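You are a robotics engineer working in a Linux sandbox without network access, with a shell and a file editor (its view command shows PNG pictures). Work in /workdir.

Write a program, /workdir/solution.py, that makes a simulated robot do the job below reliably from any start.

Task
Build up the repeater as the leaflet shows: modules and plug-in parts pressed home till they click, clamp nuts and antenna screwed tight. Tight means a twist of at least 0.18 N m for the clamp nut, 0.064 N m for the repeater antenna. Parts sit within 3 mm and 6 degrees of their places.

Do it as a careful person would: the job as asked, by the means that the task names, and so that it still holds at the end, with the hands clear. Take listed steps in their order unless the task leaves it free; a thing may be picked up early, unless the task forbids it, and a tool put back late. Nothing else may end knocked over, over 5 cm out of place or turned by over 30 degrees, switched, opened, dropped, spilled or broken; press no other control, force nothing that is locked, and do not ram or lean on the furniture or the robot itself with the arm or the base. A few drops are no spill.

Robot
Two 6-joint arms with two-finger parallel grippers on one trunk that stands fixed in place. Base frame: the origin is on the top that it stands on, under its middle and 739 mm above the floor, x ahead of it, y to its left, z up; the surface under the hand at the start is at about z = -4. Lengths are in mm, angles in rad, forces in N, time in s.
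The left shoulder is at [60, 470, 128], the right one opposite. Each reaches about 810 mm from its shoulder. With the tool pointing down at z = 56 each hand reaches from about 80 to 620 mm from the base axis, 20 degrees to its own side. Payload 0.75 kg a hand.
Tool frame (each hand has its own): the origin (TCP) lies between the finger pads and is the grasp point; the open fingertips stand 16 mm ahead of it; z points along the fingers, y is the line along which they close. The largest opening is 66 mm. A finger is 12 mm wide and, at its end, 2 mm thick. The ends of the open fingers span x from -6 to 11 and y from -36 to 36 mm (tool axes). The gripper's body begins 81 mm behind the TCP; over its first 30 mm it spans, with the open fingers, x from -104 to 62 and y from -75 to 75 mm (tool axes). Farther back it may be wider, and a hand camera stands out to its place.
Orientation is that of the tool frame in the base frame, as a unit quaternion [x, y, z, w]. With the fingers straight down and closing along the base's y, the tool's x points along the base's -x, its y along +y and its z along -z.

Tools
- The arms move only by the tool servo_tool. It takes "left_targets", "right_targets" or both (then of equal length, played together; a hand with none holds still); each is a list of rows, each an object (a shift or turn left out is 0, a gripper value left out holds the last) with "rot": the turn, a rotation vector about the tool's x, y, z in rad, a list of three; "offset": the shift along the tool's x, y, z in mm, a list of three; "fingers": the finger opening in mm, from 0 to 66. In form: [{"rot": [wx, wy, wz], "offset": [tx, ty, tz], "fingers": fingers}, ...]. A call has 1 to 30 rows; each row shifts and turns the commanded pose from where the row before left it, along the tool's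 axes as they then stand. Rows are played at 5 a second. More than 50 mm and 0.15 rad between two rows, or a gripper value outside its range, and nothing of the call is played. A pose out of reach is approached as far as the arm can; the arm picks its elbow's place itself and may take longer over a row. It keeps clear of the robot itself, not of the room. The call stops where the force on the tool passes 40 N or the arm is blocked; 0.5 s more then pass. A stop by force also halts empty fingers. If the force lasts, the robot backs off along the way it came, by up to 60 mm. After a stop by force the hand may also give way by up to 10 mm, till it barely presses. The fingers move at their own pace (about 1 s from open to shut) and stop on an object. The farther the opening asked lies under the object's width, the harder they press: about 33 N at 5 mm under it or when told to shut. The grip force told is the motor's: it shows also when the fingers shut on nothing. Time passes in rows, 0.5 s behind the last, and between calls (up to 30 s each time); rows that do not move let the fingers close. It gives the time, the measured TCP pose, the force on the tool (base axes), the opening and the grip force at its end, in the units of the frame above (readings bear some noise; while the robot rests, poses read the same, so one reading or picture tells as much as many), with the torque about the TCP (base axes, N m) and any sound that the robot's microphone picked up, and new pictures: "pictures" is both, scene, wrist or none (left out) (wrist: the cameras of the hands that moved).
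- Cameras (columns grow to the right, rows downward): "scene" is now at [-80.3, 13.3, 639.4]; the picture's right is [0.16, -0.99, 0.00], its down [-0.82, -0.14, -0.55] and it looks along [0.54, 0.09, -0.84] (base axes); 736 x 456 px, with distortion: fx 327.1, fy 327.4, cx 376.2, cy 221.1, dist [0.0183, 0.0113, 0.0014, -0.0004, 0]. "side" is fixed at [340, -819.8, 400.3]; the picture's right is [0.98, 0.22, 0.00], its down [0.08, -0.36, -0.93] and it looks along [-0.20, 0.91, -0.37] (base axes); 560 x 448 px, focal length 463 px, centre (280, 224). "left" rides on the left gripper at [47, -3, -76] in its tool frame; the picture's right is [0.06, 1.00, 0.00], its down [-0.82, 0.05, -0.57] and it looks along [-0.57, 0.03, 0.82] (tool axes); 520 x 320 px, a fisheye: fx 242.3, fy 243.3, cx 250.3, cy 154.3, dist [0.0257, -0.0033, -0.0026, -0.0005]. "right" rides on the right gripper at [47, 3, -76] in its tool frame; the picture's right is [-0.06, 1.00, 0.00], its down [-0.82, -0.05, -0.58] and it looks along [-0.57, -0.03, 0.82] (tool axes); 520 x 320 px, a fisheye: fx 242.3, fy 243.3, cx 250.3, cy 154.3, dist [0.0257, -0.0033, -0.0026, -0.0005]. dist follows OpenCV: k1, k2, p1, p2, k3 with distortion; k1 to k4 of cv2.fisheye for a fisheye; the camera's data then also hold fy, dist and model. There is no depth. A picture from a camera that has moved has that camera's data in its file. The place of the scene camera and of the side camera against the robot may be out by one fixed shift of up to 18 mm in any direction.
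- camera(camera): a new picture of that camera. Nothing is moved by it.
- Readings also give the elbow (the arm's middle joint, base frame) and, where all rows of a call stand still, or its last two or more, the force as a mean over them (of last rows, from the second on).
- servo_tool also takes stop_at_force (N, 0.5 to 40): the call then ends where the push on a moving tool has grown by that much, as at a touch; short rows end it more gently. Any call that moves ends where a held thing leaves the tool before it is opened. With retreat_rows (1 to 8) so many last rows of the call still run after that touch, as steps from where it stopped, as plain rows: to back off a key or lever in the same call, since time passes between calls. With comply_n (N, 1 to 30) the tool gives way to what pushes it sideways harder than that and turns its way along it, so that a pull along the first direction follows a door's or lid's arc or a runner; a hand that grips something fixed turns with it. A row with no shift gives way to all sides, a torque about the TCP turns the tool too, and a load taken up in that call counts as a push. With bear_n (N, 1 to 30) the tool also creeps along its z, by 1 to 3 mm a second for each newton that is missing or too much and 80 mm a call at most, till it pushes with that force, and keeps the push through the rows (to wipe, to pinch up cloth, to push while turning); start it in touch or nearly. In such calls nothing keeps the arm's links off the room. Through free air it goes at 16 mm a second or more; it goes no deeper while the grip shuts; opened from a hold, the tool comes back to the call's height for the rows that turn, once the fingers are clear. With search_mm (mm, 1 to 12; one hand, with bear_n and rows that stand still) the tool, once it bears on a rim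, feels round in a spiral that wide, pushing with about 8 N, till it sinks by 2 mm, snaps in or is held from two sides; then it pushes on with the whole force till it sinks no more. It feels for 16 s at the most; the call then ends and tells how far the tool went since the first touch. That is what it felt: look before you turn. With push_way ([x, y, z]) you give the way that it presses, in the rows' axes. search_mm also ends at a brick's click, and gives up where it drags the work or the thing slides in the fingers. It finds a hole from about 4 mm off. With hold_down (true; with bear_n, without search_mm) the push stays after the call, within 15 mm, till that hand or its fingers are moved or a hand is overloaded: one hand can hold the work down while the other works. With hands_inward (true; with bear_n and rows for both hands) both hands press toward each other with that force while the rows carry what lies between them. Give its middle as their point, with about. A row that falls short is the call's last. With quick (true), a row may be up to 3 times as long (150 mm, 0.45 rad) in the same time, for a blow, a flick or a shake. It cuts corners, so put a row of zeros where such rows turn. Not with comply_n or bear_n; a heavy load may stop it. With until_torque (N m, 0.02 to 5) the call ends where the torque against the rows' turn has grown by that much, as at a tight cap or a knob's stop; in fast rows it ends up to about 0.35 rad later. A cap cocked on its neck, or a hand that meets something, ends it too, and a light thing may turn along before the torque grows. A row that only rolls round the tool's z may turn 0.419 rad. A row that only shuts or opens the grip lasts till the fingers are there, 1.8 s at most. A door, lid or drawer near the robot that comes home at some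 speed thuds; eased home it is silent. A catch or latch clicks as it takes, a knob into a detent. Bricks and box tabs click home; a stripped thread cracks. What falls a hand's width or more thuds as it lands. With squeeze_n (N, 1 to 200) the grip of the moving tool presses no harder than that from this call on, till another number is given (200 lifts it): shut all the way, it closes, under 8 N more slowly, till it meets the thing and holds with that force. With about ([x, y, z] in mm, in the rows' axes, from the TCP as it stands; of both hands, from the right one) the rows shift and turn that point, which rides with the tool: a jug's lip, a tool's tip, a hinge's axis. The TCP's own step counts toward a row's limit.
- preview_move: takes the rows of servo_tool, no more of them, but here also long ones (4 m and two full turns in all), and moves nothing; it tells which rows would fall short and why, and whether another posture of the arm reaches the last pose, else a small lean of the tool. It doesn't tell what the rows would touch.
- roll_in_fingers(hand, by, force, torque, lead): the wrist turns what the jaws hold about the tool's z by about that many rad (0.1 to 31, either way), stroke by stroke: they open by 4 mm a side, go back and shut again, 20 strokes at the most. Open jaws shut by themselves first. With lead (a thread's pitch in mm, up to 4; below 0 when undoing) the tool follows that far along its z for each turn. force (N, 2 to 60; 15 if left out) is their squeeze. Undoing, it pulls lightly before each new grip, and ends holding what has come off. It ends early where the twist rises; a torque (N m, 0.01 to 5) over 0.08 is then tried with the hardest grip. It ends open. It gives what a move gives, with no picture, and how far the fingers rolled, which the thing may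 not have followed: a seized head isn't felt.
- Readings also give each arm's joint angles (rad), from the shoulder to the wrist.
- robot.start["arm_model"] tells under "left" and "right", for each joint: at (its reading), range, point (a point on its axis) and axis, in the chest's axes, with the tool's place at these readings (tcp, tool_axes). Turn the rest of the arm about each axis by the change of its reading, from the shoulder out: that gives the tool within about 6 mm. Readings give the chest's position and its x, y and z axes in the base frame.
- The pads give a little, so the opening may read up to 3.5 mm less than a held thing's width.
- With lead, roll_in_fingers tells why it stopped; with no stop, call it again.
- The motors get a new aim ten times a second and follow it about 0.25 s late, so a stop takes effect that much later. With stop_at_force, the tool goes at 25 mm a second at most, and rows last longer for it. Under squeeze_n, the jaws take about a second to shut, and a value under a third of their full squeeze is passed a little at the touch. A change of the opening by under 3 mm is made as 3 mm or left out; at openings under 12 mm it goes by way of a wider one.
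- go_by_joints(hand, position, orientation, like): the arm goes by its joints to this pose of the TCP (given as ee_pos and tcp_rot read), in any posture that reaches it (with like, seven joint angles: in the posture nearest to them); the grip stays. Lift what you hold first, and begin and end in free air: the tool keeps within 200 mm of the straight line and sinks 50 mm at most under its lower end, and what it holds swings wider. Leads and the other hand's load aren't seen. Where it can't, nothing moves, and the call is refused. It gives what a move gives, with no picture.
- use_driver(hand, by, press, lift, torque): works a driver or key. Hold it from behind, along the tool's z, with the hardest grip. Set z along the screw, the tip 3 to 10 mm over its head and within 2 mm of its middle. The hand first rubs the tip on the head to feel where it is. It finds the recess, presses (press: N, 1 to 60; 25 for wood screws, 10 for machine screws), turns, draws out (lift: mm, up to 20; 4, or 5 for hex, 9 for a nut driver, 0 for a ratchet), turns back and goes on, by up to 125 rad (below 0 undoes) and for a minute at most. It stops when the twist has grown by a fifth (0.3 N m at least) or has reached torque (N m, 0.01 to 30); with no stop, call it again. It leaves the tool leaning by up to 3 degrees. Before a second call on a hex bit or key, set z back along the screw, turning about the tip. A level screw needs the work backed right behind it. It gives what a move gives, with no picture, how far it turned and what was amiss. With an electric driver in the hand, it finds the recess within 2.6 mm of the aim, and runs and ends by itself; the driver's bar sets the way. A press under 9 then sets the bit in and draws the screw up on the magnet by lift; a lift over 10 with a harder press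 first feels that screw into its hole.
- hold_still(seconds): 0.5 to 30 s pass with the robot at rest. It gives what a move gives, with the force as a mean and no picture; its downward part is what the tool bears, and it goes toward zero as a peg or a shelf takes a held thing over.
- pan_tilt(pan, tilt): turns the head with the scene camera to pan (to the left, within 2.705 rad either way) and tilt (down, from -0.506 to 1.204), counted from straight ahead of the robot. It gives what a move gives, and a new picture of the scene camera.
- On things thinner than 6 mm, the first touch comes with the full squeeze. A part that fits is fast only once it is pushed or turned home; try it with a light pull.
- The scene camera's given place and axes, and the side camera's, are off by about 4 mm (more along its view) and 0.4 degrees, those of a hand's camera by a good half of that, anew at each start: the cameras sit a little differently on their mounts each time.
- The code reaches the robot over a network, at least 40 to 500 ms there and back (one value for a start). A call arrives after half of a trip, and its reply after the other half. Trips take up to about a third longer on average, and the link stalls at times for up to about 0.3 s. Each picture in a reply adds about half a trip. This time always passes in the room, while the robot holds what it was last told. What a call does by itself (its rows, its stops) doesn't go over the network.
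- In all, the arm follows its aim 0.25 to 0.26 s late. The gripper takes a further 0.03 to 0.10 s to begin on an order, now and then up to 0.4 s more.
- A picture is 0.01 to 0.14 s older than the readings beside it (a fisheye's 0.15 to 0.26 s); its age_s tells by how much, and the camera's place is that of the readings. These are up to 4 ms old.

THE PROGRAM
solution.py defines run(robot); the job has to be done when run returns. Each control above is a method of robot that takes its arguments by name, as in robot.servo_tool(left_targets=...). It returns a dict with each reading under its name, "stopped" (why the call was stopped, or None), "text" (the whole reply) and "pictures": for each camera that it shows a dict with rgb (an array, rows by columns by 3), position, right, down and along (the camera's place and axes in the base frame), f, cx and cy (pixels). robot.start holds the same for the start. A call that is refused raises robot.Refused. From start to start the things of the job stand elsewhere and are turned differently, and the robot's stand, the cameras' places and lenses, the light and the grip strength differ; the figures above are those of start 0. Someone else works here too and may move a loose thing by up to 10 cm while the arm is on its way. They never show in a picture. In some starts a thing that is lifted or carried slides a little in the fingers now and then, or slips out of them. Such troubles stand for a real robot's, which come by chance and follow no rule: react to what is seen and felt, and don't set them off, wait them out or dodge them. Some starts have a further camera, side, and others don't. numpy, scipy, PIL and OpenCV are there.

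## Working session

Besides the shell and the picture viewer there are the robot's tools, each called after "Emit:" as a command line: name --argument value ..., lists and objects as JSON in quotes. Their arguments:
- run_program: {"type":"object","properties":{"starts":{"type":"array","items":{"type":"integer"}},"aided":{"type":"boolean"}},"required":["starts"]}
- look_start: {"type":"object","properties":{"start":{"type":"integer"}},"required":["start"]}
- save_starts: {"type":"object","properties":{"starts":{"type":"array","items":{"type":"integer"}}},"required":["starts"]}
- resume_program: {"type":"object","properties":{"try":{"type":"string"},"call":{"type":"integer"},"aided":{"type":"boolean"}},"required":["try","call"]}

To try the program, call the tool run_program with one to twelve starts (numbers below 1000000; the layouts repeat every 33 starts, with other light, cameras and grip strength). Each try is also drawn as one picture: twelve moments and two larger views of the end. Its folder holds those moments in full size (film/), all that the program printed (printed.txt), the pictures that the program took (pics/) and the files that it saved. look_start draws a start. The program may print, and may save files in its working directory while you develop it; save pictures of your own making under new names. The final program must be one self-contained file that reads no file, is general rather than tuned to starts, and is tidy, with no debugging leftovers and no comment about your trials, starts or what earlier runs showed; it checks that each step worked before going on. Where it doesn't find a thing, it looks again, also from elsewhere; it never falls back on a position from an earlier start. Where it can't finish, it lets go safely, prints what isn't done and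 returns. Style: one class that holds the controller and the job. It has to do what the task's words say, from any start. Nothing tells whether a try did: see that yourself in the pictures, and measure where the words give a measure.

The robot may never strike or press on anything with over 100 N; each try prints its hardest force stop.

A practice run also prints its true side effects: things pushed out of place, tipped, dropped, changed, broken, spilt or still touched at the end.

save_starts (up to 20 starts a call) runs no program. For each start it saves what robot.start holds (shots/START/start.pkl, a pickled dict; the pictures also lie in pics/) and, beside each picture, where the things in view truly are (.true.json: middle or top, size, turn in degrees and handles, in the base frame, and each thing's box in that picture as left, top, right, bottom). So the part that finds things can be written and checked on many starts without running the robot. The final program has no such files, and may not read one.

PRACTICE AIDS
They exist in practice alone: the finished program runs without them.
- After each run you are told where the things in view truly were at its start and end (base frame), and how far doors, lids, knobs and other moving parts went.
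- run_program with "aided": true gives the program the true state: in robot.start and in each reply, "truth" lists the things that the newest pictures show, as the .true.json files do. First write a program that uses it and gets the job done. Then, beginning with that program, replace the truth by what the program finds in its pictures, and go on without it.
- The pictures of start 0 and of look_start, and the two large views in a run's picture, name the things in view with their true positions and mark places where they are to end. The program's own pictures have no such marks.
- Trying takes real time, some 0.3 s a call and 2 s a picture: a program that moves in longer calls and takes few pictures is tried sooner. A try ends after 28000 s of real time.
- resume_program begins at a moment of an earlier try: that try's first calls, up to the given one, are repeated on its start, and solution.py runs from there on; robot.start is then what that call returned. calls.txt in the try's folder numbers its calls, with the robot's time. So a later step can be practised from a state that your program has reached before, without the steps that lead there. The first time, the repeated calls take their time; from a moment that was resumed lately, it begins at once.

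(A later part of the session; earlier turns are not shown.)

View /workdir/v/b.png

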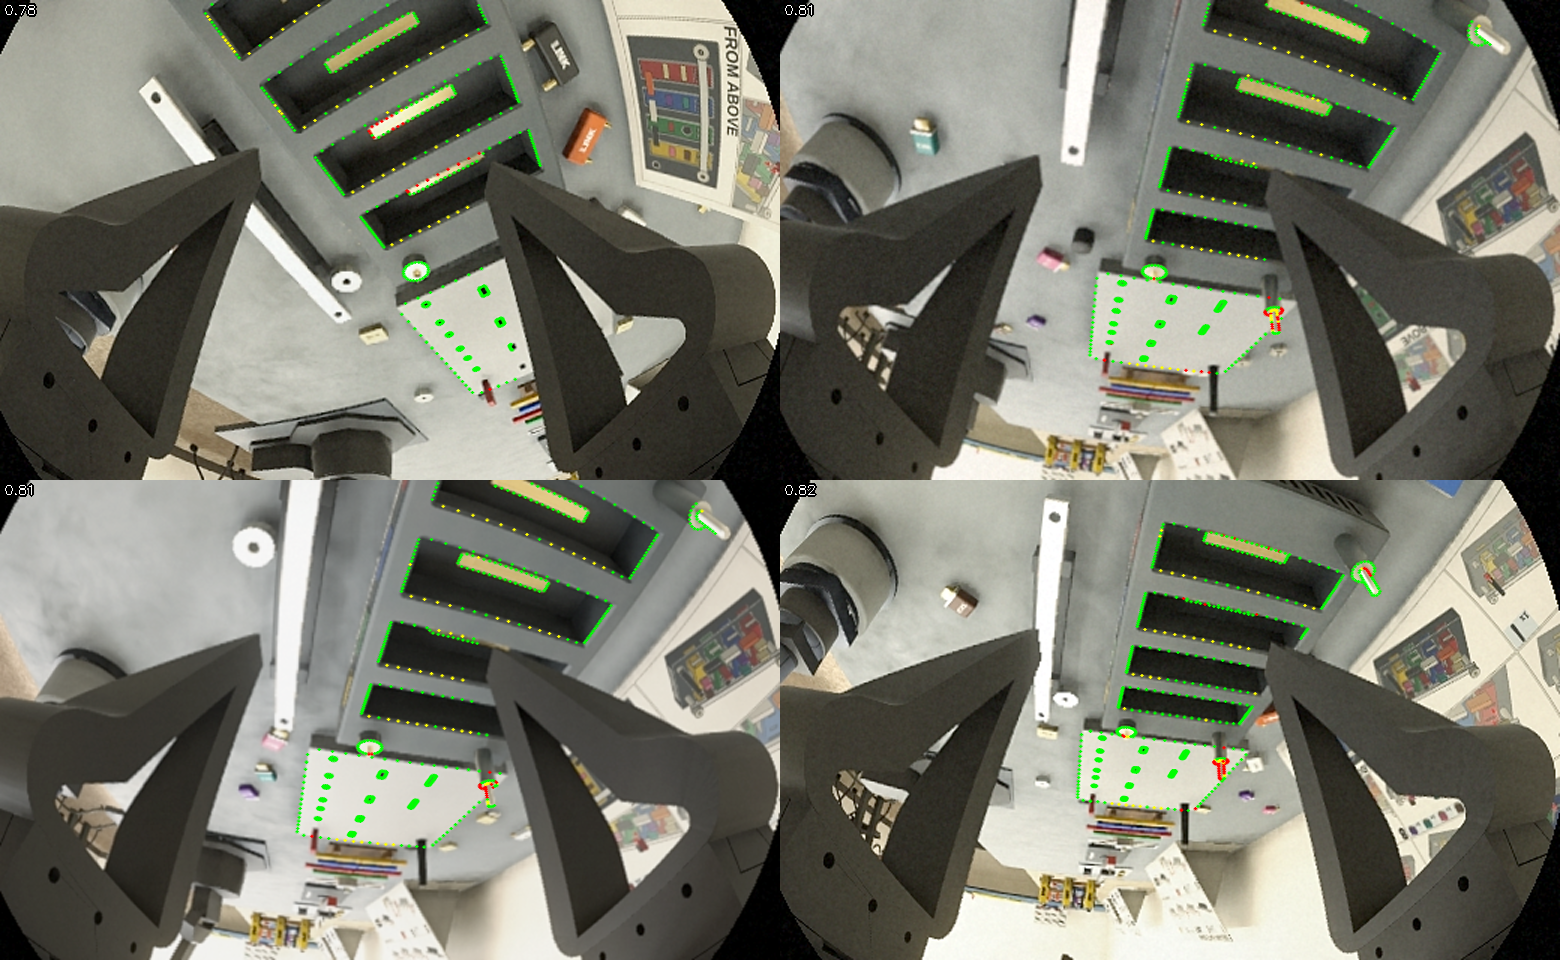

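```bash
cd /workdir && ls -la . src dev runs && cat src/p0_head.py src/p1_geometry.py
```

```text
.:
total 44
drwxr-xr-x  9 agent agent 4096 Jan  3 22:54 .
drwxr-xr-x 22 root  root  4096 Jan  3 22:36 ..
drwxr-xr-x  3 agent agent 4096 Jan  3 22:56 dev
drwxr-xr-x  2 agent agent 4096 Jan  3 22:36 pics
drwxr-xr-x 12 agent agent 4096 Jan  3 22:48 runs
drwxr-xr-x 42 agent agent 4096 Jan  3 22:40 shots
-rw-r--r--  1 agent agent 2267 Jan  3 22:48 solution.py
drwxr-xr-x  2 agent agent 4096 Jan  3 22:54 src
drwxr-xr-x  3 agent agent 4096 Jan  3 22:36 start0
drwxr-xr-x  2 agent agent 4096 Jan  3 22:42 v

dev:
total 64
drwxr-xr-x 3 agent agent 4096 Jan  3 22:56 .
drwxr-xr-x 9 agent agent 4096 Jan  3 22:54 ..
drwxr-xr-x 2 agent agent 4096 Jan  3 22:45 __pycache__
-rw-r--r-- 1 agent agent 1918 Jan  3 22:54 ba.py
-rw-r--r-- 1 agent agent 1273 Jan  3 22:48 col.py
-rw-r--r-- 1 agent agent 1472 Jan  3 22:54 core.py
-rw-r--r-- 1 agent agent 2353 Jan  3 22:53 fing.py
-rw-r--r-- 1 agent agent 2545 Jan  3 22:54 fing2.py
-rw-r--r-- 1 agent agent 1612 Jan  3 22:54 fing3.py
-rw-r--r-- 1 agent agent 1758 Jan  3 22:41 geo.py
-rw-r--r-- 1 agent agent 3512 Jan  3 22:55 geo1.py
-rw-r--r-- 1 agent agent  837 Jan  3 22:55 geo2.py
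-rw-r--r-- 1 agent agent 4040 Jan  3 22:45 kin.py
-rw-r--r-- 1 agent agent  825 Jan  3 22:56 kin1.py
-rw-r--r-- 1 agent agent  660 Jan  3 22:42 mont.py
-rw-r--r-- 1 agent agent 1216 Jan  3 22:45 plot.py

runs:
total 48
drwxr-xr-x 12 agent agent 4096 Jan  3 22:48 .
drwxr-xr-x  9 agent agent 4096 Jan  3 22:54 ..
drwxr-xr-x  4 agent agent 4096 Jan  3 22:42 003_start0
drwxr-xr-x  4 agent agent 4096 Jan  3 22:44 004_start0
drwxr-xr-x  4 agent agent 4096 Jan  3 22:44 004_start1
drwxr-xr-x  4 agent agent 4096 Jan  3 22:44 004_start2
drwxr-xr-x  4 agent agent 4096 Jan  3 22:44 004_start3
drwxr-xr-x  4 agent agent 4096 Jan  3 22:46 005_start0
drwxr-xr-x  4 agent agent 4096 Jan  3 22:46 005_start9
drwxr-xr-x  4 agent agent 4096 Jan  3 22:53 006_start12
drwxr-xr-x  4 agent agent 4096 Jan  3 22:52 006_start19
drwxr-xr-x  4 agent agent 4096 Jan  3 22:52 006_start8

src:
total 32
drwxr-xr-x 2 agent agent  4096 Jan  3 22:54 .
drwxr-xr-x 9 agent agent  4096 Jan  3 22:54 ..
-rw-r--r-- 1 agent agent   440 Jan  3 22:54 p0_head.py
-rw-r--r-- 1 agent agent  1883 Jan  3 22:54 p1_geometry.py
-rw-r--r-- 1 agent agent 15202 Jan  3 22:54 p3_vision.py
"""Builds up the repeater as its leaflet shows.

Every thing is found by fitting the edges of a model of it to the pictures.
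The same fits calibrate the arms and tell how a part sits in the fingers.
Lengths are in mm, angles in rad, forces in N; poses are 4 x 4 matrices.
"""
import itertools
from types import SimpleNamespace as Record

import cv2
import numpy as np
from scipy import ndimage
from scipy.spatial.transform import Rotation


# ---------------------------------------------------------------- geometry

DEG = np.pi / 180
EX, EY, EZ = np.eye(3)


def unit(v):
    return v / (np.linalg.norm(v, axis=-1, keepdims=True) + 1e-12)


def dot(a, b):
    return (a * b).sum(-1)


def wrap(angle, period=2 * np.pi):
    return (angle + period / 2) % period - period / 2


def shift(x=0.0, y=0.0, z=0.0):
    return np.array([[1.0, 0, 0, x], [0, 1, 0, y], [0, 0, 1, z], [0, 0, 0, 1]])


def turn_x(angle):
    c, s = np.cos(angle), np.sin(angle)
    return np.array([[1, 0, 0, 0], [0, c, -s, 0], [0, s, c, 0], [0, 0, 0, 1]])


def turn_y(angle):
    c, s = np.cos(angle), np.sin(angle)
    return np.array([[c, 0, s, 0], [0, 1, 0, 0], [-s, 0, c, 0], [0, 0, 0, 1]])


def turn_z(angle):
    c, s = np.cos(angle), np.sin(angle)
    return np.array([[c, -s, 0, 0], [s, c, 0, 0], [0, 0, 1, 0], [0, 0, 0, 1]])


def pose_of(position, axes):
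    pose = shift(*position)
    pose[:3, :3] = axes
    return pose


def inverse(pose):
    return pose_of(-pose[:3, 3] @ pose[:3, :3], pose[:3, :3].T)


def motion(step):
    """The pose for a shift and a rotation vector, six numbers in all."""
    return pose_of(step[:3], cv2.Rodrigues(np.array(step[3:6], float))[0])


def step_of(pose):
    """The inverse of motion()."""
    return np.r_[pose[:3, 3], Rotation.from_matrix(pose[:3, :3]).as_rotvec()]


def nudged(pose, step):
    """The pose shifted and turned about its own origin, in the outer axes."""
    return pose_of(pose[:3, 3] + step[:3], motion(step)[:3, :3] @ pose[:3, :3])


def difference(pose, origin):
    """The step for which nudged(origin, step) is the pose."""
    return step_of(pose_of(pose[:3, 3] - origin[:3, 3], pose[:3, :3] @ origin[:3, :3].T))


def place(pose, points):
    return np.asarray(points) @ pose[:3, :3].T + pose[:3, 3]


def heading(vector):
    return np.arctan2(vector[1], vector[0])
```

```bash
cd /workdir && cat src/p3_vision.py
```

```text
# ---------------------------------------------------------------- pictures

PAINTS = {
    "red": (145, 40, 34), "blue": (42, 76, 153), "green": (40, 104, 50), "yellow": (196, 157, 30),
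    "orange": (180, 74, 28), "purple": (92, 52, 135), "teal": (36, 112, 110), "pink": (190, 92, 125),
    "brown": (88, 54, 38), "beige": (182, 163, 120), "gold": (170, 140, 78),
    "light": None, "dark": None, "any": None,
}
PAINT_NAMES = list(PAINTS)


def make_view(picture):
    """A picture with its lens and the camera's pose as the robot reads it."""
    left, _, right = np.linalg.svd(np.stack([picture[k] for k in ("right", "down", "along")], 1))
    rgb = np.asarray(picture["rgb"], np.float32)
    return Record(
        rgb=rgb, soft=cv2.GaussianBlur(rgb, (0, 0), 0.7), pose=pose_of(picture["position"], left @ right),
        focal=np.array([picture["f"], picture.get("fy", picture["f"])]),
        centre=np.array([picture["cx"], picture["cy"]]),
        dist=np.array(picture.get("dist", np.zeros(5)), float), fisheye=picture.get("model") == "fisheye",
        clear=np.ones(rgb.shape[:2], bool), slopes={})


def project(view, points):
    """Pixels of points that are given in the camera's frame."""
    x, y, z = np.moveaxis(points, -1, 0)
    k = view.dist
    if view.fisheye:
        r = np.hypot(x, y) + 1e-9
        angle = np.minimum(np.arctan2(r, z), 1.6)
        a2 = angle * angle
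        gain = angle * (1 + a2 * (k[0] + a2 * (k[1] + a2 * (k[2] + a2 * k[3])))) / r
        u, v = x * gain, y * gain
    else:
        x, y = x / np.maximum(z, 1), y / np.maximum(z, 1)
        r2 = np.minimum(x * x + y * y, 3.5)
        gain = 1 + r2 * (k[0] + r2 * (k[1] + r2 * k[4]))
        u = x * gain + 2 * k[2] * x * y + k[3] * (r2 + 2 * x * x)
        v = y * gain + k[2] * (r2 + 2 * y * y) + 2 * k[3] * x * y
    return np.stack([u, v], -1) * view.focal + view.centre


def pixels_of(view, points):
    return project(view, place(inverse(view.pose), points))


def rays_of(view, pixels):
    """Directions in the base frame along which pixels look."""
    matrix = np.array([[view.focal[0], 0, view.centre[0]], [0, view.focal[1], view.centre[1]], [0, 0, 1]])
    undistort = cv2.fisheye.undistortPoints if view.fisheye else cv2.undistortPoints
    flat = undistort(np.asarray(pixels, float).reshape(-1, 1, 2), matrix, view.dist).reshape(-1, 2)
    return unit(np.c_[flat, np.ones(len(flat))] @ view.pose[:3, :3].T)


def on_level(view, pixels, height):
    rays = rays_of(view, pixels)
    return view.pose[:3, 3] + rays * (height - view.pose[2, 3]) / np.minimum(rays[:, 2:], -1e-3)


def lookup(image, pixels):
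    """Values of the nearest pixels; zero outside the image."""
    u, v = np.rint(pixels[..., 0]).astype(int), np.rint(pixels[..., 1]).astype(int)
    inside = (u >= 2) & (v >= 2) & (u < image.shape[1] - 2) & (v < image.shape[0] - 2)
    return image[v * inside, u * inside] * inside


def sample(image, pixels):
    return cv2.remap(image, pixels.astype(np.float32), None, cv2.INTER_LINEAR, borderMode=cv2.BORDER_REPLICATE)


def chroma(rgb):
    """Hue and saturation as a complex number that shading leaves alone."""
    r, g, b = np.moveaxis(np.asarray(rgb, np.float32), -1, 0)
    return (r - (g + b) / 2 + 0.866j * (g - b)) / (r + g + b + 25)


def likeness(rgb, paint):
    """Is about one higher on the paint than beside it."""
    if PAINTS[paint] is None:
        return np.log(rgb.mean(-1) + 12) * (-3 if paint == "dark" else 3)
    ratio = chroma(rgb) / chroma(PAINTS[paint])
    return np.clip(1.3 * (ratio.real - 2 * np.maximum(abs(ratio.imag) - 0.1, 0)), 0, 1.2)


# ---------------------------------------------------------------- models

def strokes(start, end, front, back, paint, radius=0.0, spacing=2.5):
    """Samples of an edge that shows while its front face is seen and its back face is not."""
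    start, end = np.array(start, float), np.array(end, float)
    length = np.linalg.norm(end - start)
    count = int(np.clip(round(length / spacing), 1, 16))
    points = start + np.outer((np.arange(count) + 0.8) / (count + 0.6), end - start)
    rest = np.r_[unit(end - start), front, back, radius, length / count, PAINT_NAMES.index(paint)]
    return np.c_[points, np.tile(rest, (count, 1))]


def model(*pieces):
    """Edges to fit and boxes that fill space, of several pieces together."""
    return Record(edges=np.vstack([piece.edges for piece in pieces]),
                  boxes=[box for piece in pieces for box in piece.boxes])


def mark(corners, paint):
    """A flat patch; its corners run anticlockwise as it is seen."""
    corners = np.array(corners, float)
    normal = unit(np.cross(corners[1] - corners[0], corners[2] - corners[1]))
    return Record(boxes=[], edges=np.vstack(
        [strokes(a, b, normal, -normal, paint, spacing=2) for a, b in zip(corners, np.roll(corners, -1, 0))]))


def oblong(middle, width, height, paint, across=EX, up=EY):
    return mark([middle + i * width / 2 * across + j * height / 2 * up
                 for i, j in ((-1, -1), (1, -1), (1, 1), (-1, 1))], paint)


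def disc(middle, diameter, paint, facing=1):
    count = int(np.clip(diameter * 1.5, 10, 24))
    angles = facing * np.arange(count) * 2 * np.pi / count
    radius = diameter / 2 / np.cos(np.pi / count)
    return mark(middle + radius * np.c_[np.cos(angles), np.sin(angles), 0 * angles], paint)


def solid(low, high):
    return Record(edges=np.zeros((0, 15)), boxes=[np.array([low, high], float)])


def block(width, depth, foot, top, paint, rounding=0.0, x=0.0, y=0.0):
    """A box with rounded edges."""
    middle, half = np.array([x, y, (foot + top) / 2]), np.array([width, depth, top - foot]) / 2
    edges = []
    for front, back in itertools.permutations([EX, EY, EZ, -EX, -EY, -EZ], 2):
        along = np.cross(front, back)
        if along.any():
            centre, reach = middle + (front + back) * (half - rounding), along * (half - rounding)
            edges.append(strokes(centre - reach, centre + reach, front, back, paint, rounding))
    return Record(edges=np.vstack(edges), boxes=[np.array([middle - half, middle + half])])


def rod(diameter, foot, top, paint, x=0.0, y=0.0):
    """An upright cylinder."""
    low, high, radius = np.array([x, y, foot]), np.array([x, y, top]), diameter / 2
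    edges = [strokes(a, b, 0 * EX, 0 * EX, paint, radius, 2) for a, b in ((low, high), (high, low))]
    for end, facing in ((high, 1), (low, -1)):
        near = disc(end, diameter, paint, facing).edges
        near[:, 9:12] = unit(near[:, :3] - end)
        far = np.c_[near[:, :3], -near[:, 3:6], near[:, 9:12], near[:, 6:9], near[:, 12:]]
        edges += [near, far]
    half = np.array([radius, radius, 0]) * 0.85
    return Record(edges=np.vstack(edges), boxes=[np.array([low - half, high + half])])


def hidden(eye, points, boxes, margin):
    """Which points have a box, grown by the margin, between them and the eye."""
    if not len(boxes):
        return np.zeros(len(points), bool)
    way = (eye - points)[:, None, None] + 1e-9
    grown = np.array(boxes) + [[-margin], [margin]]
    spans = (grown - points[:, None, None]) / way
    enter, leave = spans.min(2).max(2), spans.max(2).min(2)
    return ((enter < leave) & (enter > 0) & (enter < 1)).any(1)


def outline(sight):
    """The edge samples of a model that a view shows, and how they move with the model."""
    view, edges = sight.view, sight.model.edges
    pose = inverse(sight.camera) @ sight.pose
    eye = inverse(pose)[:3, 3]
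    gaze = unit(edges[:, :3] - eye)
    front, back = dot(gaze, edges[:, 6:9]), dot(gaze, edges[:, 9:12])
    flat = dot(edges[:, 6:9], edges[:, 9:12]) < -0.9
    shown = (front <= np.where(flat, -0.2, 0)) & (back >= 0)
    edges, gaze = edges[shown], gaze[shown]
    outward = unit(np.cross(gaze, edges[:, 3:6]))
    own = edges[:, :3] + outward * edges[:, 12:13]
    points = place(pose, own)
    pixels = project(view, points)
    keep = lookup(view.clear, pixels) & ~hidden(eye, own - 0.5 * gaze, sight.model.boxes, -0.3)
    for other, other_pose in sight.hiders:
        into = inverse(other_pose) @ sight.pose
        keep &= ~hidden(place(into, eye), place(into, own), other.boxes, 1.0)
    edges, points, pixels = edges[keep], points[keep], pixels[keep]
    flow = np.stack([project(view, points + 0.01 * axis) - pixels for axis in np.eye(3)], -1) / 0.01
    tangent = np.einsum("nij,nj->ni", flow, edges[:, 3:6] @ pose[:3, :3].T)
    flow = np.concatenate([flow, np.cross((points - pose[:3, 3])[:, None], flow)], -1)
    return Record(pixels=pixels, normals=unit(np.c_[-tangent[:, 1], tangent[:, 0]]), flow=flow,
                  weights=np.minimum(np.linalg.norm(tangent, axis=1) * edges[:, 13] / 4, 1),
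                  paints=edges[:, 14].astype(int))


def find_edges(view, line, reach):
    """How far along its normal each sample's edge lies in the picture, and how clear it is."""
    span = int(np.ceil(reach.max())) + 4
    steps = np.arange(-span, span + 0.1, 0.5)
    colours = sample(view.soft, line.pixels[:, None] + line.normals[:, None] * steps[:, None])
    fall = np.zeros(colours.shape[:2])
    for index in np.unique(line.paints):
        level = likeness(colours[line.paints == index], PAINT_NAMES[index])
        drop = level[:, :-6] - level[:, 6:]
        fall[line.paints == index, 3:-3] = abs(drop) if PAINT_NAMES[index] == "any" else drop
    peak = (fall >= np.roll(fall, 1, 1)) & (fall >= np.roll(fall, -1, 1)) & (abs(steps) <= reach[:, None])
    merit = np.where(peak, np.tanh(1.5 * fall) * np.exp(-0.7 * (steps / reach[:, None]) ** 2), 0)
    rows = np.arange(len(merit))
    best = np.clip(merit.argmax(1), 6, len(steps) - 7)
    near = colours[rows[:, None], best[:, None] + np.arange(-6, 7)]
    level = dot(near, (near[:, 3] - near[:, 9])[:, None])
    slope = level[:, :-2] - level[:, 2:]
    top = slope[:, 2:-2].argmax(1) + 2
    before, at, after = (slope[rows, top + k] for k in (-1, 0, 1))
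    fine = np.clip(0.5 * (before - after) / np.minimum(before - 2 * at + after, -1e-6), -1, 1)
    clarity = np.clip((fall[rows, best] - 0.12) / 0.35, 0, 1) * (merit[rows, best] > 0)
    return steps[best] + 0.5 * (top - 5 + fine), clarity


def edge_field(view, paint):
    """For each pixel the direction in which the paint ends nearby, as a complex number."""
    if paint not in view.slopes:
        level = cv2.GaussianBlur(likeness(view.soft, paint).astype(np.float32), (0, 0), 1.3)
        slope = -(cv2.Sobel(level, -1, 1, 0) + 1j * cv2.Sobel(level, -1, 0, 1))
        view.slopes[paint] = (slope / np.hypot(abs(slope), 0.7) * view.clear).astype(np.complex64)
    return view.slopes[paint]


def rough_guesses(sights, lines, flows, count):
    """The likeliest parameters, from a grid along the directions that move the picture most."""
    flow = np.concatenate(flows)
    _, sizes, ways = np.linalg.svd(flow.reshape(-1, flow.shape[-1]) / np.sqrt(len(flow)), full_matrices=False)
    wide = min(int((sizes > 1.6).sum()), 4)
    if not wide:
        return [np.zeros(flow.shape[-1])]
    pitch = max(2.2, (np.prod(5 * sizes[:wide]) / 24000) ** (1 / wide))
    axes = [np.arange(-int(2.6 * size / pitch), int(2.6 * size / pitch) + 1) * pitch for size in sizes[:wide]]
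    grid = np.stack(np.meshgrid(*axes), -1).reshape(-1, wide)
    grid = grid[np.linalg.norm(grid / sizes[:wide], axis=1) <= 2.9]
    trials = (grid / sizes[:wide]) @ ways[:wide]
    score, total, skip = np.zeros(len(trials)), 1e-9, 1 + len(flow) // 170
    for sight, line, flow in zip(sights, lines, flows):
        for index in np.unique(line.paints):
            some = np.flatnonzero(line.paints == index)[::skip]
            pixels = line.pixels[some] + np.tensordot(trials, flow[some], (1, 2))
            slope = lookup(edge_field(sight.view, PAINT_NAMES[index]), pixels) * (line.normals[some] @ [1, -1j])
            along = abs(slope.real) if PAINT_NAMES[index] == "any" else slope.real
            score += np.maximum(along - abs(slope.imag), 0) @ line.weights[some]
            total += line.weights[some].sum()
    score = score / total - 0.006 * dot(trials, trials)
    guesses, floor = [], 0.7 * score.max()
    while len(guesses) < count and (not guesses or score.max() > floor):
        best = score.argmax()
        guesses.append(trials[best])
        score[np.linalg.norm(grid - grid[best], axis=1) < 2.5 * pitch] = -np.inf
    return guesses


def sight_of(view, shape, pose, camera=None, hiders=()):
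    """A model at a pose as a view should show it; hiders are (model, pose) pairs."""
    return Record(view=view, model=shape, pose=pose, camera=view.pose if camera is None else camera, hiders=hiders)


def fit(sights_at, spread, tries=3):
    """Finds the parameters for which the sights that sights_at() lists match their pictures.

    The spread tells how far the parameters may be from zero: one deviation for each, or a
    root of their covariance. The share in the result is the part of the edges that was found.
    """
    root = np.diag(spread) if np.ndim(spread) == 1 else np.asarray(spread)
    size = root.shape[1]

    def relative(scaled):
        return [inverse(sight.camera) @ sight.pose for sight in sights_at(root @ scaled)]

    base = relative(np.zeros(size))
    moves = np.stack([[difference(a, b) * 1e3 for a, b in zip(relative(1e-3 * axis), base)]
                      for axis in np.eye(size)], -1)

    def settle(scaled):
        for reach in (6, 4, 3, 2.5, 2.5):
            tolerance = max(0.3 * reach, 0.8)
            stiffness, pull = np.zeros((size, size)), np.zeros(size)
            found, sought = [], []
            for sight, move in zip(sights_at(root @ scaled), moves):
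                line = outline(sight)
                sought.append(line.weights.sum())
                if not len(line.pixels):
                    found.append(0.0)
                    continue
                gaps, clarity = find_edges(sight.view, line, np.full(len(line.pixels), reach))
                slopes = np.einsum("ni,nij->nj", line.normals, line.flow) @ move
                weights = line.weights * clarity / (1 + (gaps / tolerance) ** 2) ** (1 if reach > 3 else 2)
                weights = weights / (0.25 + 0.01 * weights.sum())
                stiffness += slopes.T @ (slopes * weights[:, None])
                pull += slopes.T @ (gaps * weights)
                found.append((line.weights * clarity / (1 + (gaps / 1.2) ** 4)).sum())
            scaled = scaled + np.linalg.solve(stiffness + np.eye(size), pull - scaled)
        found, sought = np.array(found), np.array(sought)
        return Record(x=root @ scaled, cov=root @ np.linalg.inv(stiffness + np.eye(size)) @ root.T,
                      share=found.sum() / (sought.sum() + 1), shares=found / (sought + 1),
                      found=found, sought=sought, strain=np.linalg.norm(scaled))

    sights = sights_at(np.zeros(len(root)))
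    lines = [outline(sight) for sight in sights]
    guesses = [np.zeros(size)]
    if tries and sum(len(line.pixels) for line in lines):
        guesses = rough_guesses(sights, lines, [line.flow @ move for line, move in zip(lines, moves)], tries)
    return max(map(settle, guesses), key=lambda result: result.share - 0.004 * result.strain ** 2)
```

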